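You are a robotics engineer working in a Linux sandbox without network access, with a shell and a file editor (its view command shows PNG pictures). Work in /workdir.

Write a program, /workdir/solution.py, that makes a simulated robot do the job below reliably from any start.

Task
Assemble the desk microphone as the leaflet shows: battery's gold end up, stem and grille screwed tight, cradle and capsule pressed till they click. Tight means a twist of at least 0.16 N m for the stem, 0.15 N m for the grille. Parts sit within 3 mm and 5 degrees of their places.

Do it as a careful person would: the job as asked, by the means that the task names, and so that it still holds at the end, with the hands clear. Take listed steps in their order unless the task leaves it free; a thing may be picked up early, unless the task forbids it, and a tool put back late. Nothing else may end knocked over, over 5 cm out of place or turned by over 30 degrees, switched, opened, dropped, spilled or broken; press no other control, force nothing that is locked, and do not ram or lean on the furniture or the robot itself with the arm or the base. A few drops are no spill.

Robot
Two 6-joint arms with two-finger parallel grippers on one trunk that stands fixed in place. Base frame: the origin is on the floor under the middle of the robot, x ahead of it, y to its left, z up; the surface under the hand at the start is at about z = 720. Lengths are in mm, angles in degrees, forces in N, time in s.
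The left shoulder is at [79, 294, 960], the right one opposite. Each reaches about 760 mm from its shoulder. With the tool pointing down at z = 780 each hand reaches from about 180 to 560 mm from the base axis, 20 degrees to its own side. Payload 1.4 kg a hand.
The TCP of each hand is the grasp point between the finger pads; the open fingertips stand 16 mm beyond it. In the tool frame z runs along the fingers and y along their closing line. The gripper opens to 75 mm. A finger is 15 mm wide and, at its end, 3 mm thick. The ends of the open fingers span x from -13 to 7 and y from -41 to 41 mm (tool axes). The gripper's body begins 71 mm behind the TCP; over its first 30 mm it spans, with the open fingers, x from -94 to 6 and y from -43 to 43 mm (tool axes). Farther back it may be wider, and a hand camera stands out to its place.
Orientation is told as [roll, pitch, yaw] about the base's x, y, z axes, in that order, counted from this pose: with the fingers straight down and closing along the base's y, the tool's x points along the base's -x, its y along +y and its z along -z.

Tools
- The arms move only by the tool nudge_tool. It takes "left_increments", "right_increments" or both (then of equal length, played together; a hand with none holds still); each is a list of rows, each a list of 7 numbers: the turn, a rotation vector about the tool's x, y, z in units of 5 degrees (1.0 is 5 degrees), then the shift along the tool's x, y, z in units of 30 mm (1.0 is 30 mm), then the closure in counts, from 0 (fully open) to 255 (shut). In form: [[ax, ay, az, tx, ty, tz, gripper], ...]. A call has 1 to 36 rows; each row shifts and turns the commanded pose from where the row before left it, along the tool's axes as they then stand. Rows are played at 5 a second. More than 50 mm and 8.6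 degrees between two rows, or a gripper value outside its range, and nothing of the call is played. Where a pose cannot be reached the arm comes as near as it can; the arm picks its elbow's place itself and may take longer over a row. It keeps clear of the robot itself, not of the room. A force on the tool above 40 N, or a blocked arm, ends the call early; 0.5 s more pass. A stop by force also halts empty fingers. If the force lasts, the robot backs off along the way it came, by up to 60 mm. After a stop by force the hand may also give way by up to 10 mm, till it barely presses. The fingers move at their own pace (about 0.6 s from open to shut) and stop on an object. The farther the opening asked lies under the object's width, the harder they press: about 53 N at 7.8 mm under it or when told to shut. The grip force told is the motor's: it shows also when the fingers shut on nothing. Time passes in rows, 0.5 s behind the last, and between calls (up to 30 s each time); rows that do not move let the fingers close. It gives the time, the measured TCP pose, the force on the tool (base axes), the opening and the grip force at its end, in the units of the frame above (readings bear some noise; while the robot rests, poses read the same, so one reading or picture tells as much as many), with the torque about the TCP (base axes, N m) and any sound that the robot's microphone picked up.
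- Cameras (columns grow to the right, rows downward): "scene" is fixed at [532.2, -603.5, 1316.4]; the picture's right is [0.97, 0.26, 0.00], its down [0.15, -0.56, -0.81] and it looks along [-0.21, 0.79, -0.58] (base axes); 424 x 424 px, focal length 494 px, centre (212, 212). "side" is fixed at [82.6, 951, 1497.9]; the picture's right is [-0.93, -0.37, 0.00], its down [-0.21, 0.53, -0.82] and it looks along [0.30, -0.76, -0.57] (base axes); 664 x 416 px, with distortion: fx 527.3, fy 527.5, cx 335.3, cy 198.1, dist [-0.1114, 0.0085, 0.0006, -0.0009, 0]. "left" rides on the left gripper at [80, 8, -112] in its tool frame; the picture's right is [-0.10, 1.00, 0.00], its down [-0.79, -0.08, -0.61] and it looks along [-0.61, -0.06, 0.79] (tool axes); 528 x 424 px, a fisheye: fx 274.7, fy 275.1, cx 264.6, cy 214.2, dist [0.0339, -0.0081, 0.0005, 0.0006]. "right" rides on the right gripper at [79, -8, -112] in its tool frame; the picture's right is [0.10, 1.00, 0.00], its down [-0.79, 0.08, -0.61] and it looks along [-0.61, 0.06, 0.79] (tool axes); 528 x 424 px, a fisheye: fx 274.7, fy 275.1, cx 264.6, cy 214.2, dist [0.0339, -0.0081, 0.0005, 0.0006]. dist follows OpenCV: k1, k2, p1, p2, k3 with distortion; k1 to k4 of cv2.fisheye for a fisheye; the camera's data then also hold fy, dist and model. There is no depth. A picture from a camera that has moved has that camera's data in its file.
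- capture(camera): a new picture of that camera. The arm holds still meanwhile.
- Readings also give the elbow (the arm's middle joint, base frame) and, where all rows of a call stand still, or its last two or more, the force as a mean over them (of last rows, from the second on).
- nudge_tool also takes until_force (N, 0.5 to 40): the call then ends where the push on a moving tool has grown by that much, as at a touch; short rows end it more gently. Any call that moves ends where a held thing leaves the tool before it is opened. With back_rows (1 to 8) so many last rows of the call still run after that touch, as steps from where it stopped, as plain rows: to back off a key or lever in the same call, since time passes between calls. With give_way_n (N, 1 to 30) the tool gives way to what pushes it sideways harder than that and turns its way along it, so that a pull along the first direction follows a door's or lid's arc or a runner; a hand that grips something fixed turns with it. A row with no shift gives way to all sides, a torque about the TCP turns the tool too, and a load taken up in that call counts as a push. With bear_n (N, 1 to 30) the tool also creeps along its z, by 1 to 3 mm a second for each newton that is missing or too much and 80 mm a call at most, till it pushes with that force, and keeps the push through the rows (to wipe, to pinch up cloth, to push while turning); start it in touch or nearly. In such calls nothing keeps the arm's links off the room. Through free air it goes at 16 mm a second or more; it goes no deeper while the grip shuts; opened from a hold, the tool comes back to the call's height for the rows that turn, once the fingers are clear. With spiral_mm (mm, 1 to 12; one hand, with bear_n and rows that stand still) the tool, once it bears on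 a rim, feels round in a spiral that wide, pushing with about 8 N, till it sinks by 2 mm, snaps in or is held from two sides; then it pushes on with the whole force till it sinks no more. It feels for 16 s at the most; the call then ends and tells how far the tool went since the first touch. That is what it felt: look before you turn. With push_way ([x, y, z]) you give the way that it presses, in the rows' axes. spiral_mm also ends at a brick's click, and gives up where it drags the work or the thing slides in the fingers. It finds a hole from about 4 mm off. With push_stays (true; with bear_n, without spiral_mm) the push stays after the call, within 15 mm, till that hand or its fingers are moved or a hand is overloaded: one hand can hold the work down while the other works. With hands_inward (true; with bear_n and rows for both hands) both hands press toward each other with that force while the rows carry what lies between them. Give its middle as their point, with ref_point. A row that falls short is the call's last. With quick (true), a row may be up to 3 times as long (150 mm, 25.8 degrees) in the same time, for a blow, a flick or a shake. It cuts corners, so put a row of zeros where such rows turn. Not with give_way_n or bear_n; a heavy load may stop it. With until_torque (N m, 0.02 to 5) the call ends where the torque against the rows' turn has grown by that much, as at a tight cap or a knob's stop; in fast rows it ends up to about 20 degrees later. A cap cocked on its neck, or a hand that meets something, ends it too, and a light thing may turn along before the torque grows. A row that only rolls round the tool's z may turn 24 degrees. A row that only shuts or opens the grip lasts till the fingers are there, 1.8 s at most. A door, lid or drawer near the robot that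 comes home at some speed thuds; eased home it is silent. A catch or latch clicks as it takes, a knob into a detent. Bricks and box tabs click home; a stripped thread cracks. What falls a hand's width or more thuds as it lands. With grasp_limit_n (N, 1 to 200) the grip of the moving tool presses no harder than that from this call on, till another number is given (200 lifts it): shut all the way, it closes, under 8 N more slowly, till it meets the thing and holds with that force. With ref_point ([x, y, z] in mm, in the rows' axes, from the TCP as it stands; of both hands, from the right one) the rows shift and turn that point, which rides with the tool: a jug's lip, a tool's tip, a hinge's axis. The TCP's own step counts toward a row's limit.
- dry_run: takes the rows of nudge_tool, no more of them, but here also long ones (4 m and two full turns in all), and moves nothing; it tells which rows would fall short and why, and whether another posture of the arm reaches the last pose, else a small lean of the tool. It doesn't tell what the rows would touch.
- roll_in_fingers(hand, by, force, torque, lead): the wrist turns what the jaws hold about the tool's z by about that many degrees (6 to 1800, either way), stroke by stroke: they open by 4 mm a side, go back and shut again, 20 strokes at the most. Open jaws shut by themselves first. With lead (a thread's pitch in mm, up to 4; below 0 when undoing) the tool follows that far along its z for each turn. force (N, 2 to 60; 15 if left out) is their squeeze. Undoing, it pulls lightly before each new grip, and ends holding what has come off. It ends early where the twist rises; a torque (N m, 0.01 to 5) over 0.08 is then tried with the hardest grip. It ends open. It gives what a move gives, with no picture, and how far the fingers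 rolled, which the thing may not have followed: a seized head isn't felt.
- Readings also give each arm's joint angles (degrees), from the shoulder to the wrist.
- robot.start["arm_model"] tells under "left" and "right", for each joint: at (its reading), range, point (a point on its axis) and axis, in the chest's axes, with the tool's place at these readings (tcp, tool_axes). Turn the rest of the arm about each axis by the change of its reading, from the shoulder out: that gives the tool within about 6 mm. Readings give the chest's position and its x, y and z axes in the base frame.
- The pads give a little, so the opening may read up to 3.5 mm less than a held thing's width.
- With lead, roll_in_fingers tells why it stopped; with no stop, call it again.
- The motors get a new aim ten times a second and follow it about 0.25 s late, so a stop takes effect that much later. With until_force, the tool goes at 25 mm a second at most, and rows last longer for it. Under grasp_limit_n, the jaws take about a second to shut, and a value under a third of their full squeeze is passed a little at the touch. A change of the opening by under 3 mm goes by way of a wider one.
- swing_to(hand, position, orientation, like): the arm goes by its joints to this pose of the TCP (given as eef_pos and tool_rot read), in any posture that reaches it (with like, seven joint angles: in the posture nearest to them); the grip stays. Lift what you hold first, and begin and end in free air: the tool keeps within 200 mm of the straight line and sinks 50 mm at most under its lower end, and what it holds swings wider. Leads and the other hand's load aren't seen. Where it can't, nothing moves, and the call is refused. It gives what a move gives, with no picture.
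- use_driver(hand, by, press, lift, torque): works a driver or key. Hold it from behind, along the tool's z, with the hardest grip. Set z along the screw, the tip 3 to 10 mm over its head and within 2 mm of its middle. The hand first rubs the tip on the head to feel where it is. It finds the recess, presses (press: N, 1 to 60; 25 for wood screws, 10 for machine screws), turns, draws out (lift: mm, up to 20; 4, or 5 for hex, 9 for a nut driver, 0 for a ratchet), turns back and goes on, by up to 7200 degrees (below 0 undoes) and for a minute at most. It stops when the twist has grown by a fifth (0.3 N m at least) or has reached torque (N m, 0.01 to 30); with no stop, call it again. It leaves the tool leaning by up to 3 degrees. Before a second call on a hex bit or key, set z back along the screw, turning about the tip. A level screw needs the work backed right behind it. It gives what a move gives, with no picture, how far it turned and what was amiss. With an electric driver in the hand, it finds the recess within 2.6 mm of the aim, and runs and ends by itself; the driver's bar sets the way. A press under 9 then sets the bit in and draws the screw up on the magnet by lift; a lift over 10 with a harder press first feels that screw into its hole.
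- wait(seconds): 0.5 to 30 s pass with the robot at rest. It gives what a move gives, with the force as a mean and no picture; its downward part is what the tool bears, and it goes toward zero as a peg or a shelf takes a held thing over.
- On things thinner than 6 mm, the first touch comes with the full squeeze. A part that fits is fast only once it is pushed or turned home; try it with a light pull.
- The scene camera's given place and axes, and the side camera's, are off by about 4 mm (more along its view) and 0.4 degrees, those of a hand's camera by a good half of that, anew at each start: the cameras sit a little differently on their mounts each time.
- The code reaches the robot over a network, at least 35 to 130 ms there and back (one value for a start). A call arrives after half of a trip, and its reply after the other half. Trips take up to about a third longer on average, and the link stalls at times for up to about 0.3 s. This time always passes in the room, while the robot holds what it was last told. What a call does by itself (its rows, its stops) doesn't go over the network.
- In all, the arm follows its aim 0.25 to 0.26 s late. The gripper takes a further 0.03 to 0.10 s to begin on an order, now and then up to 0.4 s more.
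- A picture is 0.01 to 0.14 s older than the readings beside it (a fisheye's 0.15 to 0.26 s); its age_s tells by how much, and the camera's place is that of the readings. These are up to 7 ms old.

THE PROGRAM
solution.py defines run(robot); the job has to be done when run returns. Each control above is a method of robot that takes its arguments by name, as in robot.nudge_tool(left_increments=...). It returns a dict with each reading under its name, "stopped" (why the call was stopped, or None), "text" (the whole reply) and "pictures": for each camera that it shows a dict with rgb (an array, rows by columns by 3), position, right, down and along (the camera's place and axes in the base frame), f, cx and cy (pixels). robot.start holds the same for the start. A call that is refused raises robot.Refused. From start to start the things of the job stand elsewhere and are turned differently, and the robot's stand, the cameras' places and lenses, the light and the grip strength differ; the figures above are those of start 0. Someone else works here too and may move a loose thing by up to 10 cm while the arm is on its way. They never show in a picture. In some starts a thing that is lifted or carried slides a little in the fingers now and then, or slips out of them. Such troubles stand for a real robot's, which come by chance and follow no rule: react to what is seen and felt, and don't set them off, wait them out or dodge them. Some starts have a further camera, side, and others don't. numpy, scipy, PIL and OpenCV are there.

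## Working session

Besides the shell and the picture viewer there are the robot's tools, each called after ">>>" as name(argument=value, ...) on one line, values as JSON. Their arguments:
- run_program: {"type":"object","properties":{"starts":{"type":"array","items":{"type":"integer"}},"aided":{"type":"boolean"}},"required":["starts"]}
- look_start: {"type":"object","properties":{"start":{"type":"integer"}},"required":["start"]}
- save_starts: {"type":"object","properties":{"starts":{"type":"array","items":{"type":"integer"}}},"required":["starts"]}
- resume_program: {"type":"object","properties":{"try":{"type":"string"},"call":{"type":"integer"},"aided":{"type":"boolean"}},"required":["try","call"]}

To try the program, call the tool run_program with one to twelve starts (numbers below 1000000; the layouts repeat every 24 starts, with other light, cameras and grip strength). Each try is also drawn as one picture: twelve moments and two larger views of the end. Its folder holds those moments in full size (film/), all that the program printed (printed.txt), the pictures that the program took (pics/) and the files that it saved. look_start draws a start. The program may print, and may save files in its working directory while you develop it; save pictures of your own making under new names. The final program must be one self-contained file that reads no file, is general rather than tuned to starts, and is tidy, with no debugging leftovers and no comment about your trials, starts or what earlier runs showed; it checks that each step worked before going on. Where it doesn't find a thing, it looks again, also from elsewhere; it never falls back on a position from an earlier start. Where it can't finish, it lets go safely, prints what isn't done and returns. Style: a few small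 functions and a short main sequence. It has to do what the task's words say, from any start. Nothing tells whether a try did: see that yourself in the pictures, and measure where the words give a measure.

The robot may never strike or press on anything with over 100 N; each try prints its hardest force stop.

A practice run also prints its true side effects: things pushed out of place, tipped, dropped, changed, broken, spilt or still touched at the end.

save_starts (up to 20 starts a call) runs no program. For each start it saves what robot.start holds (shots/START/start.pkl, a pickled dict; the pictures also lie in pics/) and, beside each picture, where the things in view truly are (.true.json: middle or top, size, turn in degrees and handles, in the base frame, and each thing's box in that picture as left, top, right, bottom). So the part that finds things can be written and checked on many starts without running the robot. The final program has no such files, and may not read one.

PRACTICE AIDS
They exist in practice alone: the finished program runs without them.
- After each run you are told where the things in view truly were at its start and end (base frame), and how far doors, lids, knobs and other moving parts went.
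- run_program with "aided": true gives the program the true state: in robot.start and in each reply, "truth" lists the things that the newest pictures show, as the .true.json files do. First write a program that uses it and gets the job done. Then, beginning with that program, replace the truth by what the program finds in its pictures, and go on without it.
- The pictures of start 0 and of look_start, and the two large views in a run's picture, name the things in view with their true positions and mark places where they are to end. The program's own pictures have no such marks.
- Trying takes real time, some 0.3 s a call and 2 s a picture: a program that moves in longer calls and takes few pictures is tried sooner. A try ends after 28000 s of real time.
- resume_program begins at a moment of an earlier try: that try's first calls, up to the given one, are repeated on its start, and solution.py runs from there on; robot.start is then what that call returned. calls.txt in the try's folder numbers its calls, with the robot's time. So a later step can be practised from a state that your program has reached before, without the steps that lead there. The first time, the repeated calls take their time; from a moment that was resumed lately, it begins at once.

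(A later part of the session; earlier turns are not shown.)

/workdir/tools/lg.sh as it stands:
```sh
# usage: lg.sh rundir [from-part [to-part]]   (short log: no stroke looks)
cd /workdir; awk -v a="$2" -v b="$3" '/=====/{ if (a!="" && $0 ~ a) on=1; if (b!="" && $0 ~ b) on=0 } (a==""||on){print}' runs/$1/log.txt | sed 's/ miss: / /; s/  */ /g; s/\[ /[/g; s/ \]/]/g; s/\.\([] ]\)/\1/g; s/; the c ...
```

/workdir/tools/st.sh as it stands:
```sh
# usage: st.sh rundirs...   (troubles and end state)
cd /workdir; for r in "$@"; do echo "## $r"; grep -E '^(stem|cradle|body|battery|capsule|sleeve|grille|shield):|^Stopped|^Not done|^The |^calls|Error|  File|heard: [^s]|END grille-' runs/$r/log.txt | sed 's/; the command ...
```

>>> run_program(starts=[74,75,76,77,78,79,80,81,82,83,84,85], aided=true)

```text
start 74: the program ran to its end; ended at 1235 s after 880 calls; force stops 0; side effects: none; picture: runs/046_start74/film.png
truly, at the start (base frame, mm): cast foot middle [497.0, -2.0, 735.0], turned -73.0 degrees; microphone body middle [488.0, -136.0, 755.0], turned 68.0 degrees; battery middle [512.0, 154.0, 745.0], turned 121.0 degrees; foam sleeve middle [608.0, -117.0, 736.0], turned 104.0 degrees; pop shield middle [550.0, 141.0, 812.0], turned -90.0 degrees; stem middle [621.0, 105.0, 744.0], turned -16.0 degrees; shock cradle middle [421.0, 199.0, 740.0], turned 3.0 degrees; capsule middle [471.0, 102.0, 736.0], turned -112.0 degrees; grille middle [531.0, -211.0, 743.0], turned 154.0 degrees; camera bracket middle [450.0, 377.0, 725.0], turned -94.0 degrees; link plug middle [560.0, 315.0, 740.0], turned -90.0 degrees; lock pin middle [564.0, 380.0, 727.0], turned -90.0 degrees; lock pin middle [564.0, 435.0, 727.0], turned -90.0 degrees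; thumb nut middle [411.0, 510.0, 733.0], turned -90.0 degrees; leaflet middle [719.0, 10.0, 867.0], turned -90.0 degrees
truly, at the end (base frame, mm): cast foot middle [497.0, -2.0, 735.0], turned -71.0 degrees; microphone body middle [507.0, 2.0, 827.0], turned -8.0 degrees; battery middle [507.0, 2.0, 850.0], turned -17.0 degrees; foam sleeve middle [507.0, 2.0, 878.0], turned 20.0 degrees; pop shield middle [453.0, -18.0, 812.0], turned -69.0 degrees; stem middle [507.0, 2.0, 762.0], turned 38.0 degrees; shock cradle middle [507.0, 2.0, 795.0], turned -19.0 degrees; capsule middle [507.0, 2.0, 872.0], turned 77.0 degrees; grille middle [507.0, 2.0, 877.0], turned 68.0 degrees; thumb nut middle [411.0, 510.0, 733.0], turned -90.0 degrees; camera bracket middle [450.0, 377.0, 725.0], turned -94.0 degrees; lock pin middle [564.0, 380.0, 727.0], turned -90.0 degrees; lock pin middle [564.0, 435.0, 727.0], turned -90.0 degrees; link plug middle [560.0, 315.0, 740.0], turned -90.0 degrees

start 75: the program ran to its end; ended at 1053 s after 713 calls; force stops 0; side effects: none; picture: runs/046_start75/film.png
truly, at the start (base frame, mm): cast foot middle [321.0, 85.0, 735.0], turned -125.0 degrees; microphone body middle [466.0, 136.0, 755.0], turned 37.0 degrees; battery middle [468.0, 0.0, 745.0], turned -169.0 degrees; foam sleeve middle [450.0, 266.0, 736.0], turned 176.0 degrees; pop shield middle [400.0, 241.0, 812.0], turned -90.0 degrees; stem middle [473.0, 55.0, 744.0], turned 79.0 degrees; shock cradle middle [276.0, 302.0, 740.0], turned -101.0 degrees; capsule middle [435.0, -55.0, 736.0], turned -72.0 degrees; grille middle [274.0, -56.0, 743.0], turned -167.0 degrees; link plug middle [410.0, 415.0, 740.0], turned -90.0 degrees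; leaflet middle [573.0, 79.0, 867.0], turned -90.0 degrees; camera bracket middle [300.0, 477.0, 725.0], turned -94.0 degrees; lock pin middle [414.0, 480.0, 727.0], turned -90.0 degrees; lock pin middle [414.0, 535.0, 727.0], turned -90.0 degrees
truly, at the end (base frame, mm): cast foot middle [320.0, 85.0, 735.0], turned -123.0 degrees; microphone body middle [329.0, 79.0, 827.0], turned 18.0 degrees; battery middle [329.0, 79.0, 850.0], turned 81.0 degrees; foam sleeve middle [328.0, 79.0, 878.0], turned -147.0 degrees; pop shield middle [281.0, 110.0, 812.0], turned -124.0 degrees; stem middle [329.0, 79.0, 762.0], turned 6.0 degrees; shock cradle middle [329.0, 79.0, 795.0], turned -101.0 degrees; capsule middle [329.0, 79.0, 872.0], turned -129.0 degrees; grille middle [329.0, 79.0, 877.0], turned 31.0 degrees; camera bracket middle [300.0, 477.0, 725.0], turned -94.0 degrees; link plug middle [410.0, 415.0, 740.0], turned -90.0 degrees; lock pin middle [414.0, 480.0, 727.0], turned -90.0 degrees; thumb nut middle [261.0, 610.0, 733.0], turned -90.0 degrees; lock pin middle [414.0, 535.0, 727.0], turned -90.0 degrees; leaflet middle [569.0, 660.0, 867.0], turned -90.0 degrees

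start 76: the program ran to its end; ended at 1593 s after 1009 calls; force stops 0; side effects: none; picture: runs/046_start76/film.png
truly, at the start (base frame, mm): cast foot middle [352.0, -30.0, 735.0], turned -29.0 degrees; microphone body middle [305.0, -222.0, 755.0], turned 81.0 degrees; battery middle [456.0, -8.0, 745.0], turned 108.0 degrees; foam sleeve middle [476.0, -273.0, 736.0], turned 2.0 degrees; pop shield middle [450.0, 91.0, 812.0], turned -90.0 degrees; stem middle [491.0, -60.0, 744.0], turned -70.0 degrees; shock cradle middle [321.0, 153.0, 740.0], turned -48.0 degrees; capsule middle [390.0, -240.0, 736.0], turned -17.0 degrees; grille middle [476.0, -125.0, 743.0], turned -2.0 degrees; link plug middle [460.0, 265.0, 740.0], turned -90.0 degrees; camera bracket middle [350.0, 327.0, 725.0], turned -94.0 degrees; lock pin middle [464.0, 330.0, 727.0], turned -90.0 degrees; lock pin middle [464.0, 385.0, 727.0], turned -90.0 degrees; thumb nut middle [311.0, 460.0, 733.0], turned -90.0 degrees; leaflet middle [619.0, -40.0, 867.0], turned -90.0 degrees; leaflet middle [619.0, 510.0, 867.0], turned -90.0 degrees
truly, at the end (base frame, mm): cast foot middle [353.0, -30.0, 735.0], turned -29.0 degrees; microphone body middle [359.0, -20.0, 827.0], turned -70.0 degrees; battery middle [160.0, -119.0, 53.0], turned -149.0 degrees; pop shield middle [450.0, 91.0, 812.0], turned -90.0 degrees; stem middle [359.0, -20.0, 762.0], turned -61.0 degrees; shock cradle middle [359.0, -20.0, 795.0], turned -66.0 degrees; capsule middle [359.0, -20.0, 872.0], turned -178.0 degrees; grille middle [359.0, -20.0, 877.0], turned -70.0 degrees; thumb nut middle [311.0, 460.0, 733.0], turned -90.0 degrees; camera bracket middle [350.0, 327.0, 725.0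], turned -94.0 degrees; lock pin middle [464.0, 385.0, 727.0], turned -90.0 degrees; lock pin middle [464.0, 330.0, 727.0], turned -90.0 degrees; link plug middle [460.0, 265.0, 740.0], turned -90.0 degrees; spacer plate middle [321.0, 700.0, 726.0], turned -87.0 degrees; leaflet middle [619.0, 510.0, 867.0], turned -90.0 degrees; gripper body middle [403.0, 700.0, 753.0], turned -92.0 degrees

start 77: the program ran to its end; ended at 1045 s after 762 calls; force stops 0; side effects: mic cell on the floor; picture: runs/046_start77/film.png
truly, at the start (base frame, mm): cast foot middle [313.0, 4.0, 735.0], turned -112.0 degrees; microphone body middle [462.0, -228.0, 755.0], turned -68.0 degrees; battery middle [273.0, -134.0, 745.0], turned 119.0 degrees; foam sleeve middle [327.0, -156.0, 736.0], turned -21.0 degrees; pop shield middle [350.0, 141.0, 812.0], turned -90.0 degrees; stem middle [279.0, 244.0, 744.0], turned 115.0 degrees; shock cradle middle [217.0, 137.0, 740.0], turned 171.0 degrees; capsule middle [206.0, 210.0, 736.0], turned -26.0 degrees; grille middle [192.0, -81.0, 743.0], turned -68.0 degrees; leaflet middle [501.0, 77.0, 867.0], turned -90.0 degrees; link plug middle [360.0, 315.0, 740.0], turned -90.0 degrees; camera bracket middle [250.0, 377.0, 725.0], turned -94.0 degrees; lock pin middle [364.0, 380.0, 727.0], turned -90.0 degrees; lock pin middle [364.0, 435.0, 727.0], turned -90.0 degrees
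truly, at the end (base frame, mm): cast foot middle [313.0, 4.0, 735.0], turned -112.0 degrees; microphone body middle [324.0, 0.0, 827.0], turned -163.0 degrees; battery middle [-21.0, 228.0, 7.0], turned 26.0 degrees; foam sleeve middle [324.0, 0.0, 878.0], turned -133.0 degrees; pop shield middle [270.0, 21.0, 812.0], turned -111.0 degrees; stem middle [323.0, 0.0, 762.0], turned -1.0 degrees; shock cradle middle [323.0, 0.0, 795.0], turned 87.0 degrees; grille middle [324.0, 0.0, 877.0], turned -14.0 degrees; camera bracket middle [250.0, 377.0, 725.0], turned -94.0 degrees; thumb nut middle [211.0, 510.0, 733.0], turned -90.0 degrees; lock pin middle [364.0, 380.0, 727.0], turned -90.0 degrees; lock pin middle [364.0, 435.0, 727.0], turned -90.0 degrees; link plug middle [360.0, 315.0, 740.0], turned -90.0 degrees; leaflet middle [519.0, 560.0, 867.0], turned -90.0 degrees; gripper body middle [303.0, 750.0, 753.0], turned -92.0 degrees; leaflet middle [501.0, 77.0, 867.0], turned -90.0 degrees

start 78: the program ran to its end; ended at 1310 s after 923 calls; force stops 0; side effects: none; picture: runs/046_start78/film.png
truly, at the start (base frame, mm): cast foot middle [504.0, 59.0, 735.0], turned 91.0 degrees; microphone body middle [534.0, -93.0, 755.0], turned 0.0 degrees; battery middle [566.0, 268.0, 745.0], turned -93.0 degrees; foam sleeve middle [556.0, 192.0, 736.0], turned 73.0 degrees; pop shield middle [500.0, 191.0, 812.0], turned -90.0 degrees; stem middle [414.0, 314.0, 744.0], turned -88.0 degrees; shock cradle middle [386.0, 157.0, 740.0], turned 156.0 degrees; capsule middle [444.0, -50.0, 736.0], turned 177.0 degrees; grille middle [424.0, -132.0, 743.0], turned 59.0 degrees; camera bracket middle [400.0, 427.0, 725.0], turned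 -94.0 degrees; link plug middle [510.0, 365.0, 740.0], turned -90.0 degrees; lock pin middle [514.0, 430.0, 727.0], turned -90.0 degrees; thumb nut middle [361.0, 560.0, 733.0], turned -90.0 degrees; lock pin middle [514.0, 485.0, 727.0], turned -90.0 degrees; leaflet middle [668.0, 57.0, 867.0], turned -88.0 degrees
truly, at the end (base frame, mm): cast foot middle [513.0, 68.0, 735.0], turned 89.0 degrees; microphone body middle [501.0, 67.0, 827.0], turned 111.0 degrees; battery middle [501.0, 68.0, 850.0], turned 36.0 degrees; foam sleeve middle [502.0, 67.0, 878.0], turned -39.0 degrees; pop shield middle [500.0, 191.0, 812.0], turned -90.0 degrees; stem middle [502.0, 68.0, 762.0], turned -119.0 degrees; shock cradle middle [502.0, 68.0, 795.0], turned 149.0 degrees; capsule middle [501.0, 67.0, 872.0], turned -34.0 degrees; grille middle [501.0, 67.0, 877.0], turned -158.0 degrees; camera bracket middle [400.0, 427.0, 725.0], turned -94.0 degrees; thumb nut middle [361.0, 560.0, 733.0], turned -90.0 degrees; link plug middle [510.0, 365.0, 740.0], turned -90.0 degrees; lock pin middle [514.0, 430.0, 727.0], turned -90.0 degrees; lock pin middle [514.0, 485.0, 727.0], turned -90.0 degrees

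start 79: the program ran to its end; ended at 1197 s after 876 calls; force stops 0; side effects: none; picture: runs/046_start79/film.png
truly, at the start (base frame, mm): cast foot middle [377.0, -58.0, 735.0], turned 75.0 degrees; microphone body middle [317.0, -217.0, 755.0], turned 174.0 degrees; battery middle [513.0, -189.0, 745.0], turned -162.0 degrees; foam sleeve middle [506.0, -272.0, 736.0], turned -179.0 degrees; pop shield middle [450.0, 91.0, 812.0], turned -90.0 degrees; stem middle [317.0, 44.0, 744.0], turned -148.0 degrees; shock cradle middle [330.0, 150.0, 740.0], turned -120.0 degrees; capsule middle [514.0, -107.0, 736.0], turned -11.0 degrees; grille middle [442.0, -254.0, 743.0], turned -159.0 degrees; link plug middle [460.0, 265.0, 740.0], turned -90.0 degrees; camera bracket middle [350.0, 327.0, 725.0], turned -94.0 degrees; lock pin middle [464.0, 330.0, 727.0], turned -90.0 degrees; leaflet middle [619.0, -40.0, 867.0], turned -90.0 degrees; lock pin middle [464.0, 385.0, 727.0], turned -90.0 degrees; thumb nut middle [311.0, 460.0, 733.0], turned -90.0 degrees
truly, at the end (base frame, mm): cast foot middle [377.0, -59.0, 735.0], turned 75.0 degrees; microphone body middle [366.0, -56.0, 827.0], turned 42.0 degrees; battery middle [418.0, -182.0, 727.0], turned 50.0 degrees; foam sleeve middle [366.0, -57.0, 878.0], turned 103.0 degrees; pop shield middle [458.0, 164.0, 748.0], turned -93.0 degrees; stem middle [366.0, -56.0, 762.0], turned -48.0 degrees; shock cradle middle [366.0, -56.0, 795.0], turned 38.0 degrees; capsule middle [366.0, -56.0, 872.0], turned -102.0 degrees; grille middle [366.0, -56.0, 877.0], turned 130.0 degrees; thumb nut middle [311.0, 460.0, 733.0], turned -90.0 degrees; camera bracket middle [350.0, 327.0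, 725.0], turned -94.0 degrees; lock pin middle [464.0, 385.0, 727.0], turned -90.0 degrees; lock pin middle [464.0, 330.0, 727.0], turned -90.0 degrees; link plug middle [460.0, 265.0, 740.0], turned -90.0 degrees; spacer plate middle [321.0, 700.0, 726.0], turned -87.0 degrees; gripper body middle [403.0, 700.0, 753.0], turned -92.0 degrees

start 80: the program ran to its end; ended at 1317 s after 1037 calls; force stops 0; side effects: none; picture: runs/046_start80/film.png
truly, at the start (base frame, mm): cast foot middle [494.0, 84.0, 735.0], turned -45.0 degrees; microphone body middle [474.0, -62.0, 755.0], turned 80.0 degrees; battery middle [346.0, 68.0, 745.0], turned -74.0 degrees; foam sleeve middle [674.0, -70.0, 736.0], turned 160.0 degrees; pop shield middle [431.0, 206.0, 812.0], turned -45.0 degrees; stem middle [511.0, 216.0, 744.0], turned 114.0 degrees; shock cradle middle [362.0, 185.0, 740.0], turned 27.0 degrees; capsule middle [680.0, 28.0, 736.0], turned 91.0 degrees; grille middle [618.0, -18.0, 743.0], turned -74.0 degrees; link plug middle [315.0, 336.0, 740.0], turned -45.0 degrees; camera bracket middle [193.0, 302.0, 725.0], turned -49.0 degrees; lock pin middle [271.0, 385.0, 727.0], turned -45.0 degrees; lock pin middle [233.0, 424.0, 727.0], turned -45.0 degrees; leaflet middle [642.0, 232.0, 867.0], turned -45.0 degrees; leaflet middle [253.0, 621.0, 867.0], turned -45.0 degrees
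truly, at the end (base frame, mm): cast foot middle [493.0, 84.0, 735.0], turned -45.0 degrees; microphone body middle [502.0, 92.0, 827.0], turned 48.0 degrees; battery middle [581.0, 8.0, 727.0], turned -94.0 degrees; foam sleeve middle [502.0, 93.0, 878.0], turned 109.0 degrees; pop shield middle [460.0, 51.0, 812.0], turned -46.0 degrees; stem middle [502.0, 92.0, 762.0], turned 43.0 degrees; shock cradle middle [502.0, 92.0, 795.0], turned -14.0 degrees; capsule middle [502.0, 92.0, 872.0], turned -7.0 degrees; grille middle [502.0, 92.0, 877.0], turned -135.0 degrees; lock pin middle [271.0, 385.0, 727.0], turned -45.0 degrees; lock pin middle [233.0, 424.0, 727.0], turned -45.0 degrees; link plug middle [315.0, 336.0, 740.0], turned -45.0 degrees; leaflet middle [253.0, 621.0, 867.0], turned -45.0 degrees; camera bracket middle [193.0, 302.0, 725.0], turned -49.0 degrees; gripper body middle [-33.0, 603.0, 753.0], turned -47.0 degrees; padded finger middle [2.0, 681.0, 758.0], turned -45.0 degrees

start 81: the program ran to its end; ended at 1090 s after 768 calls; force stops 0; side effects: none; picture: runs/046_start81/film.png
truly, at the start (base frame, mm): cast foot middle [456.0, -80.0, 735.0], turned 119.0 degrees; microphone body middle [367.0, -228.0, 755.0], turned -82.0 degrees; battery middle [478.0, 51.0, 745.0], turned 138.0 degrees; foam sleeve middle [332.0, -37.0, 736.0], turned 123.0 degrees; pop shield middle [450.0, 41.0, 812.0], turned -90.0 degrees; stem middle [520.0, 226.0, 744.0], turned -85.0 degrees; shock cradle middle [351.0, 105.0, 740.0], turned -51.0 degrees; capsule middle [358.0, -350.0, 736.0], turned -179.0 degrees; grille middle [317.0, -137.0, 743.0], turned -49.0 degrees; link plug middle [460.0, 215.0, 740.0],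 turned -90.0 degrees; camera bracket middle [350.0, 277.0, 725.0], turned -94.0 degrees; lock pin middle [464.0, 280.0, 727.0], turned -90.0 degrees; leaflet middle [617.0, -130.0, 867.0], turned -90.0 degrees; lock pin middle [464.0, 335.0, 727.0], turned -90.0 degrees; thumb nut middle [311.0, 410.0, 733.0], turned -90.0 degrees
truly, at the end (base frame, mm): cast foot middle [456.0, -79.0, 735.0], turned 119.0 degrees; microphone body middle [447.0, -85.0, 827.0], turned -20.0 degrees; battery middle [446.0, -85.0, 850.0], turned 32.0 degrees; foam sleeve middle [447.0, -84.0, 878.0], turned -121.0 degrees; pop shield middle [497.0, -57.0, 812.0], turned -61.0 degrees; stem middle [446.0, -85.0, 762.0], turned -111.0 degrees; shock cradle middle [446.0, -85.0, 795.0], turned -94.0 degrees; grille middle [447.0, -85.0, 877.0], turned 57.0 degrees; thumb nut middle [311.0, 410.0, 733.0], turned -90.0 degrees; camera bracket middle [350.0, 277.0, 725.0], turned -94.0 degrees; lock pin middle [464.0, 335.0, 727.0], turned -90.0 degrees; lock pin middle [464.0, 280.0, 727.0], turned -90.0 degrees; spacer plate middle [321.0, 650.0, 726.0], turned -87.0 degrees; link plug middle [460.0, 215.0, 740.0], turned -90.0 degrees; gripper body middle [403.0, 650.0, 753.0], turned -92.0 degrees; leaflet middle [619.0, 460.0, 867.0], turned -90.0 degrees

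start 82: the program ran to its end; ended at 1170 s after 815 calls; force stops 0; side effects: none; picture: runs/046_start82/film.png
truly, at the start (base frame, mm): cast foot middle [534.0, 60.0, 735.0], turned -167.0 degrees; microphone body middle [496.0, -113.0, 755.0], turned 140.0 degrees; battery middle [393.0, 71.0, 745.0], turned -72.0 degrees; foam sleeve middle [422.0, -197.0, 736.0], turned -152.0 degrees; pop shield middle [550.0, 191.0, 812.0], turned -90.0 degrees; stem middle [423.0, 179.0, 744.0], turned -167.0 degrees; shock cradle middle [419.0, 9.0, 740.0], turned -160.0 degrees; capsule middle [384.0, 117.0, 736.0], turned 130.0 degrees; grille middle [605.0, -122.0, 743.0], turned -55.0 degrees; camera bracket middle [450.0, 427.0, 725.0], turned -94.0 degrees; link plug middle [560.0, 365.0, 740.0], turned -90.0 degrees; lock pin middle [564.0, 430.0, 727.0], turned -90.0 degrees; lock pin middle [564.0, 485.0, 727.0], turned -90.0 degrees; leaflet middle [723.0, 15.0, 867.0], turned -90.0 degrees; thumb nut middle [411.0, 560.0, 733.0], turned -90.0 degrees
truly, at the end (base frame, mm): cast foot middle [534.0, 61.0, 735.0], turned -168.0 degrees; microphone body middle [537.0, 50.0, 827.0], turned 133.0 degrees; battery middle [537.0, 50.0, 850.0], turned -113.0 degrees; foam sleeve middle [537.0, 50.0, 878.0], turned -173.0 degrees; pop shield middle [525.0, 107.0, 812.0], turned -168.0 degrees; stem middle [537.0, 50.0, 762.0], turned -175.0 degrees; shock cradle middle [537.0, 50.0, 795.0], turned -148.0 degrees; capsule middle [537.0, 50.0, 872.0], turned 74.0 degrees; grille middle [537.0, 50.0, 877.0], turned -86.0 degrees; thumb nut middle [411.0, 560.0, 733.0], turned -90.0 degrees; camera bracket middle [450.0, 427.0,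 725.0], turned -94.0 degrees; link plug middle [560.0, 365.0, 740.0], turned -90.0 degrees; lock pin middle [564.0, 430.0, 727.0], turned -90.0 degrees; lock pin middle [564.0, 485.0, 727.0], turned -90.0 degrees

start 83: the program ran to its end; ended at 1201 s after 815 calls; force stops 0; side effects: none; picture: runs/046_start83/film.png
truly, at the start (base frame, mm): cast foot middle [462.0, 13.0, 735.0], turned 146.0 degrees; microphone body middle [491.0, -116.0, 755.0], turned 119.0 degrees; battery middle [423.0, 151.0, 745.0], turned 63.0 degrees; foam sleeve middle [416.0, -241.0, 736.0], turned -128.0 degrees; pop shield middle [550.0, 141.0, 812.0], turned -90.0 degrees; stem middle [433.0, 241.0, 744.0], turned -133.0 degrees; shock cradle middle [599.0, 55.0, 740.0], turned -132.0 degrees; capsule middle [610.0, -159.0, 736.0], turned 113.0 degrees; grille middle [494.0, -199.0, 743.0], turned 174.0 degrees; camera bracket middle [450.0, 377.0, 725.0], turned -94.0 degrees; link plug middle [560.0, 315.0, 740.0], turned -90.0 degrees; lock pin middle [564.0, 380.0, 727.0], turned -90.0 degrees; lock pin middle [564.0, 435.0, 727.0], turned -90.0 degrees; thumb nut middle [411.0, 510.0, 733.0], turned -90.0 degrees; leaflet middle [719.0, 10.0, 867.0], turned -90.0 degrees
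truly, at the end (base frame, mm): cast foot middle [462.0, 12.0, 735.0], turned 146.0 degrees; microphone body middle [456.0, 2.0, 827.0], turned 57.0 degrees; battery middle [456.0, 2.0, 850.0], turned -19.0 degrees; foam sleeve middle [456.0, 2.0, 878.0], turned -167.0 degrees; pop shield middle [488.0, 50.0, 812.0], turned -35.0 degrees; stem middle [456.0, 2.0, 762.0], turned -68.0 degrees; shock cradle middle [456.0, 2.0, 795.0], turned -172.0 degrees; capsule middle [456.0, 2.0, 872.0], turned 60.0 degrees; grille middle [456.0, 2.0, 877.0], turned 152.0 degrees; thumb nut middle [411.0, 510.0, 733.0], turned -90.0 degrees; camera bracket middle [450.0, 377.0, 725.0], turned -94.0 degrees; lock pin middle [564.0, 380.0, 727.0], turned -90.0 degrees; lock pin middle [564.0, 435.0, 727.0], turned -90.0 degrees; link plug middle [560.0, 315.0, 740.0], turned -90.0 degrees

start 84: the program ran to its end; ended at 999 s after 638 calls; force stops 0; side effects: none; picture: runs/046_start84/film.png
truly, at the start (base frame, mm): cast foot middle [504.0, 130.0, 735.0], turned 6.0 degrees; microphone body middle [467.0, -108.0, 755.0], turned -27.0 degrees; battery middle [362.0, 102.0, 745.0], turned -107.0 degrees; foam sleeve middle [366.0, 246.0, 736.0], turned -67.0 degrees; pop shield middle [500.0, 241.0, 812.0], turned -90.0 degrees; stem middle [370.0, 340.0, 744.0], turned 153.0 degrees; shock cradle middle [602.0, 356.0, 740.0], turned 145.0 degrees; capsule middle [471.0, 5.0, 736.0], turned 60.0 degrees; grille middle [535.0, 9.0, 743.0], turned 105.0 degrees; camera bracket middle [400.0, 477.0, 725.0], turned -94.0 degrees; link plug middle [510.0, 415.0, 740.0], turned -90.0 degrees; lock pin middle [514.0, 480.0, 727.0], turned -90.0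 degrees; lock pin middle [514.0, 535.0, 727.0], turned -90.0 degrees; thumb nut middle [361.0, 610.0, 733.0], turned -90.0 degrees; leaflet middle [654.0, 74.0, 867.0], turned -89.0 degrees
truly, at the end (base frame, mm): cast foot middle [505.0, 130.0, 735.0], turned 6.0 degrees; microphone body middle [503.0, 141.0, 827.0], turned 2.0 degrees; battery middle [379.0, 79.0, 727.0], turned -146.0 degrees; foam sleeve middle [366.0, 246.0, 736.0], turned -67.0 degrees; pop shield middle [508.0, 248.0, 812.0], turned -90.0 degrees; stem middle [503.0, 141.0, 762.0], turned 25.0 degrees; shock cradle middle [503.0, 141.0, 795.0], turned 130.0 degrees; capsule middle [471.0, 5.0, 736.0], turned 60.0 degrees; grille middle [535.0, 9.0, 743.0], turned 105.0 degrees; camera bracket middle [400.0, 477.0, 725.0], turned -94.0 degrees; thumb nut middle [361.0, 610.0, 733.0], turned -90.0 degrees; link plug middle [510.0, 415.0, 740.0], turned -90.0 degrees; lock pin middle [514.0, 480.0, 727.0], turned -90.0 degrees; lock pin middle [514.0, 535.0, 727.0], turned -90.0 degrees

start 85: the program ran to its end; ended at 1068 s after 687 calls; force stops 0; side effects: mic grille is still touched; picture: runs/046_start85/film.png
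truly, at the start (base frame, mm): cast foot middle [379.0, -112.0, 735.0], turned 101.0 degrees; microphone body middle [439.0, -252.0, 755.0], turned 84.0 degrees; battery middle [403.0, 133.0, 745.0], turned 83.0 degrees; foam sleeve middle [262.0, -66.0, 736.0], turned 140.0 degrees; pop shield middle [450.0, 91.0, 812.0], turned -90.0 degrees; stem middle [316.0, 133.0, 744.0], turned 98.0 degrees; shock cradle middle [571.0, 216.0, 740.0], turned -179.0 degrees; capsule middle [364.0, -16.0, 736.0], turned -90.0 degrees; grille middle [491.0, -162.0, 743.0], turned 169.0 degrees; thumb nut middle [311.0, 460.0, 733.0], turned -90.0 degrees; camera bracket middle [350.0, 327.0, 725.0], turned -94.0 degrees; lock pin middle [464.0, 385.0, 727.0], turned -90.0 degrees; leaflet middle [597.0, -56.0, 867.0], turned -90.0 degrees; lock pin middle [464.0, 330.0, 727.0], turned -90.0 degrees; spacer plate middle [321.0, 700.0, 726.0], turned -87.0 degrees; gripper body middle [403.0, 700.0, 753.0], turned -92.0 degrees
truly, at the end (base frame, mm): cast foot middle [379.0, -112.0, 735.0], turned 102.0 degrees; microphone body middle [202.0, 403.0, 954.0], turned -65.0 degrees; battery middle [224.0, 404.0, 962.0], turned -73.0 degrees; foam sleeve middle [250.0, 405.0, 971.0], turned -43.0 degrees; pop shield middle [459.0, 82.0, 813.0], turned -90.0 degrees; stem middle [368.0, -115.0, 762.0], turned 179.0 degrees; shock cradle middle [368.0, -115.0, 795.0], turned 116.0 degrees; capsule middle [245.0, 405.0, 969.0], turned 19.0 degrees; grille middle [249.0, 405.0, 971.0], turned -83.0 degrees; thumb nut middle [311.0, 460.0, 733.0], turned -90.0 degrees; camera bracket middle [350.0, 327.0, 725.0], turned -94.0 degrees; lock pin middle [464.0, 385.0, 727.0], turned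 -90.0 degrees; lock pin middle [464.0, 330.0, 727.0], turned -90.0 degrees; link plug middle [460.0, 265.0, 740.0], turned -90.0 degrees; spacer plate middle [321.0, 700.0, 726.0], turned -87.0 degrees; gripper body middle [403.0, 700.0, 753.0], turned -92.0 degrees
```

```bash
cd /workdir; sh tools/st.sh $(cd runs; ls -d 046_*) | grep -v '^ste \[' | cut -c1-150; grep -H MOVED runs/046_*/log.txt | sed 's/runs.046_//; s/.log.txt//; s/  */ /g' | cut -c1-140
```

```text
## 046_start74
 2 stem: the left arm has no clear way
body: the right arm has fallen short
capsule: the right arm has fallen short
shield: it doesn't go in
The microphone is assembled.
END grille-body 76 stem-foot 109
calls 880 looks 115 real 1661 cpu 105
## 046_start75
 2 stem: it hasn't come tight on its seat
cradle: the cradle isn't where it was
The microphone is assembled.
END grille-body 13 stem-foot 129
calls 713 looks 99 real 1454 cpu 80
## 046_start76
 [301] heard: thud
grille: the right arm has no clear way
grille: the fingers don't get round the body
grille: the fingers don't get round the grille
 2 grille: the fingers don't get round the body
 2 grille: the fingers don't get round the grille
grille: the fingers don't get round the body
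grille: the right arm has no clear way
 3 grille: the fingers don't get round the grille
Stopped: the grille can't be fitted
Not done: grille, shield
END grille-body 0 stem-foot 328
calls 1009 looks 120 real 2197 cpu 137
## 046_start77
 2 body: the fingers don't get round the body
body: it has slid in the fingers
 [369] heard: thud
 [370] heard: thud
shield: it doesn't go in
The microphone is assembled.
END grille-body 149 stem-foot 111
calls 762 looks 102 real 1430 cpu 85
## 046_start78
 2 body: the right arm has fallen short
sleeve: it doesn't go in
 12 shield: it has slid in the fingers
Stopped: the shield can't be fitted
Not done: shield
END grille-body 91 stem-foot 152
calls 923 looks 123 real 1757 cpu 104
## 046_start79
 2 battery: it has slid in the fingers
 [341] heard: thud
shield: it doesn't go in
shield: it has slid in the fingers
 5 shield: it doesn't go in
shield: it has slid in the fingers
shield: it needs another grip
shield: the fingers haven't got hold of the shield
 2 shield: the shield is nowhere to be seen
Stopped: the shield can't be fitted
Not done: shield
END grille-body 88 stem-foot 237
calls 876 looks 125 real 1594 cpu 97
## 046_start80
body: the left arm has fallen short
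 4 battery: the fingers don't get round the battery
capsule: the left arm has fallen short
capsule: the capsule isn't where it was
 3 shield: it doesn't go in
shield: it has slid in the fingers
shield: it needs another grip
The microphone is assembled.
END grille-body 177 stem-foot 88
calls 1037 looks 143 real 1756 cpu 122
## 046_start81
stem: it has slid in the fingers
battery: it doesn't go in
The microphone is assembled.
END grille-body 77 stem-foot 130
calls 768 looks 101 real 1557 cpu 78
## 046_start82
 2 body: the left arm has fallen short
 2 shield: it has slid in the fingers
The microphone is assembled.
END grille-body 141 stem-foot 353
calls 815 looks 109 real 1639 cpu 92
## 046_start83
cradle: it doesn't go in
 2 cradle: it has slid in the fingers
body: the right arm has fallen short
capsule: the right arm has fallen short
 2 grille: the grille isn't where it was
The microphone is assembled.
END grille-body 95 stem-foot 146
calls 815 looks 117 real 1584 cpu 103
## 046_start84
body: the left arm has fallen short
 6 battery: the fingers don't get round the battery
 6 battery: the battery isn't where it was
Stopped: the battery can't be fitted
Not done: battery, capsule, sleeve, grille, shield
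END grille-body 103 stem-foot 19
calls 638 looks 95 real 1205 cpu 115
## 046_start85
body: it has slid in the fingers
shield: the fingers haven't got hold of the shield
shield: the left arm has fallen short
shield: the fingers haven't got hold of the shield
 9 shield: the shield is nowhere to be seen
Stopped: the shield can't be fitted
Not done: shield
END grille-body 342 stem-foot 77
calls 687 looks 93 real 1540 cpu 83
start75:209 MOVED cradle [ 276. 302. 0. -101. 0.] [ 247. 393. 0. -101. 0.]
start78:316 MOVED foot [503. 61. 0. 90. 0.] [513. 68. 0. 90. 0.]
start79:851 MOVED shield [451. 84. 34. -91. 12.] [458. 164. -6. -93. 88.]
start80:455 MOVED capsule [680. 28. 0. 91. 0.] [629. 99. 0. 64. 0.]
start83:462 MOVED grille [ 494. -199. 0. 174. 0.] [ 444. -224. 0. 175. 0.]
start84:110 MOVED shield [500. 241. 4. -90. 0.] [505. 244. 3. -90. 4.]
start84:121 MOVED shield [505. 244. 3. -90. 4.] [507. 248. 2. -90. 7.]
start84:496 MOVED battery [ 362. 102. 0. -107. 0.] [ 379. 79. -3. -146. 90.]
start85:638 MOVED shield [450. 91. 4. -90. 0.] [458. 86. 2. -90. 6.]
start85:645 MOVED shield [458. 86. 2. -90. 6.] [462. 82. 1. -91. 10.]
```

```bash
cd /workdir; for s in 76 77 79; do echo "#### $s"; W=200 sh tools/lg.sh 046_start$s battery capsule; done
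```

```text
#### 76
245 ===== battery t=0 foot [353 -30 0 -29 0]
245 plan 0.92 left p12 h-40 z52 w14
252 look36 l batt 0.70/0.84 miss:stem true [456 -8 0 108 0] est [458.7 -1 0]
256 look37 l settle 0.5/0.1 batt 0.68/0.82 miss:stem true [456 -8 0 108 0] est [458.5 -0.7 0]
261 reached l p12 h-40 [-0.6 -0 -0.7] [-0.1 -0.2 0.4] push 1.7
262 held w12.9
265 look38 l slide 1.15/1.32 [7 11 -12] TAKEN batt 0.62/0.71 true [455 -6 19 108 1] est [462 -3.5 8.9]
270 look39 l slide 1.17/1.17 [0 0 -0] batt 0.61/0.46 true [1.4 0.9] z167 tilt12 yaw-5 | est [1.1 2.1] z156.9 tilt1
275 look40 l slide 1.17/1.15 [-1 1 0] batt 0.62/0.49 true [-0.6 -1.1] z159 tilt12 yaw-5 | est [-1.1 0.1] z148.2 tilt1
281 creep short [1.2 -0.1 3.2] q [-53.9 33.9 -16.8 -19.8 -2.2 -97.4] 146.3/0 141.0/0 140.8/-0 142.3/-2 138.0/0 137.8/-0 F [0.3 -0.7 -0.3]
283 look41 l slide 1.17/1.17 [-0 0 0] batt 0.58/0.34 true [-0.6 -1.1] z148 tilt12 yaw-5 | est [-1.5 0.4] z136.7 tilt1
284 creep short [0.4 -0.4 3.3] q [-53.8 33.8 -16.8 -19.8 -2.2 -97.4] 137.7/-2 F [-1.9 0.9 -2]
286 look42 l slide 1.17/1.18 [-1 2 -0] batt 0.58/0.33 true [-0.6 -1.1] z149 tilt12 yaw-5 | est [-1.2 -0.5] z137.3 tilt1
294 press p1 h-153 135.6/-0 128.1/0 127.2/0 123.6/1 122.3/2 122.1/4 121.9/5 121.3/7 off [-0.9 1] lag [-0.7 3.4 -12.1]
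299 press p-1 h-153 121.0/9 120.7/10 120.1/11 119.7/13 119.4/16 off [-1.1 2.5] lag [-3.8 5.7 -38.6]
 [301] heard: thud
304 look43 l batt 0.77/0.59 miss:hand true [-198.6 -99.1] z-675 tilt90 yaw-149 | est [0 0.4] z88.6 tilt0
#### 77
312 ===== battery t=0 foot [312 4 0 -111 0]
312 plan 0.97 right p0 h70 z52 w14
317 look45 r settle 0.5/0.0 batt 0.63/0.75 true [273 -134 0 119 0] est [273.6 -129.3 0]
322 look46 r batt 0.61/0.70 true [273 -134 0 119 0] est [273.6 -129.3 0]
326 reached r p-0 h70 [0.1 -0.1 0.2] [0.2 0.1 0.1] push 0.5
327 held w12.9
330 look47 r slide 1.07/1.32 [-3 24 -10] TAKEN batt 0.64/0.61 true [270 -136 23 119 0] est [273.1 -120.9 -0.6]
334 look48 r slide 1.32/1.36 [-9 10 3] batt 0.62/0.47 true [-1.7 -0.9] z180 tilt10 yaw-156 | est [-4.1 -1] z157.9 tilt1
334 search holder known present 1.15 share 1.00 best 1.12 [340.2 156.2] [350 141 4 -90 0]
341 look49 r slide 1.33/1.32 [-8 2 12] batt 0.63/0.29! true [-0.7 0.1] z172 tilt10 yaw-155 | est [-2.7 0] z149.5 tilt0
349 look50 r slide 1.33/1.39 [-4 0 6] batt 0.66/0.24! true [1.3 -0.9] z164 tilt10 yaw-155 | est [-0.9 -0.8] z141.0 tilt0
354 look51 r slide 1.37/1.40 [-5 2 6] batt 0.67/0.62 true [1.3 -0.9] z164 tilt10 yaw-156 | est [-1.2 -1.3] z141.2 tilt1
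357 look52 r settle 0.4/0.1 slide 1.34/1.39 [-9 12 3] batt 0.63/0.49 true [1.3 0.1] z163 tilt10 yaw-155 | est [-1.4 0.2] z140.3 tilt0
368 press p-10 h155 136.4/2 132.6/-0 129.5/2 125.2/0 122.3/0 119.0/0 116.8/1 112.6/1 112.0/-1 111.8/-0 111.9/-0 off [0.8 -0.5] lag [3.6 0.2 0.6]
368 press p-10 h155 off [0.8 -0.5] lag [3.6 0.2 0.6]
 [369] heard: thud
 [370] heard: thud
372 look53 r batt 0.82/0.60 true [-343.7 228.1] z-723 tilt90 yaw26 | est [0.4 -0.6] z93.5 tilt0
#### 79
277 ===== battery t=0 foot [377 -59 0 75 0]
277 plan 0.91 right p0 h120 z52 w14
283 look41 r settle 0.5/0.1 batt 0.66/0.84 true [513 -189 0 -162 0] est [531.3 -186.5 0]
288 look42 r batt 0.66/0.84 true [513 -189 0 -162 0] est [531 -186.6 0]
293 reached r p1 h119 [-0.4 0 0.8] [0.1 -0.5 0.7] push 0.4
294 held w12.9
297 look43 r slide 1.31/1.34 [-9 10 4] batt 0.72/0.86 true [512 -188 19 -162 0] est [529.6 -185.2 19.1]
302 look44 r slide 1.04/1.07 [-6 4 20] batt 0.65/0.69 miss:hand true [-0.9 -1] z158 tilt0 yaw14 | est [-1 -1.4] z159.6 tilt1
307 look45 r slide 1.05/1.20 [-11 11 16] TAKEN batt 0.70/0.56 miss:hand true [1.1 1] z148 tilt0 yaw14 | est [1.9 -2.3] z141.1 tilt17
battery: it has slid in the fingers
312 look46 r slide 0.89/1.44 [6 27 -25] TAKEN batt 0.67/0.29! miss:stem true [-2.9 -7] z162 tilt17 yaw119 | est [12.7 7.3] z140.3 tilt24
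battery: it has slid in the fingers
317 look47 r slide 1.00/0.99 [-0 -0 1] batt 0.58/0.50 true [-4.9 10] z191 tilt8 yaw9 | est [-1.5 3.1] z159.9 tilt2
317 search sleeve known present 0.00 share 0.00 best 1.30 [426.6 -145.5] [506 -272 0 -179 0]
322 look48 r slide 1.02/1.04 [1 -2 0] batt 0.60/0.58 miss:hand true [-2.9 8] z181 tilt7 yaw8 | est [0.4 0.2] z149.5 tilt1
330 look49 r slide 1.03/1.04 [-3 -7 9] batt 0.54/0.50 true [-1.9 7] z171 tilt7 yaw8 | est [0.9 -0.4] z140.1 tilt0
340 press p-6 h-70 137.2/1 132.9/-0 129.8/1 126.1/-0 120.6/0 116.8/0 115.9/-0 114.0/-0 114.0/1 112.5/-0 off [-0.2 0] lag [-0.6 0.4 0.1]
340 press p-6 h-70 off [-0.2 0] lag [-0.6 0.4 0.1]
 [341] heard: thud
344 look50 r batt 0.84/0.56 miss:slee true [52.1 -126] z-2 tilt90 yaw50 | est [-0.3 0.5] z92.2 tilt0
```

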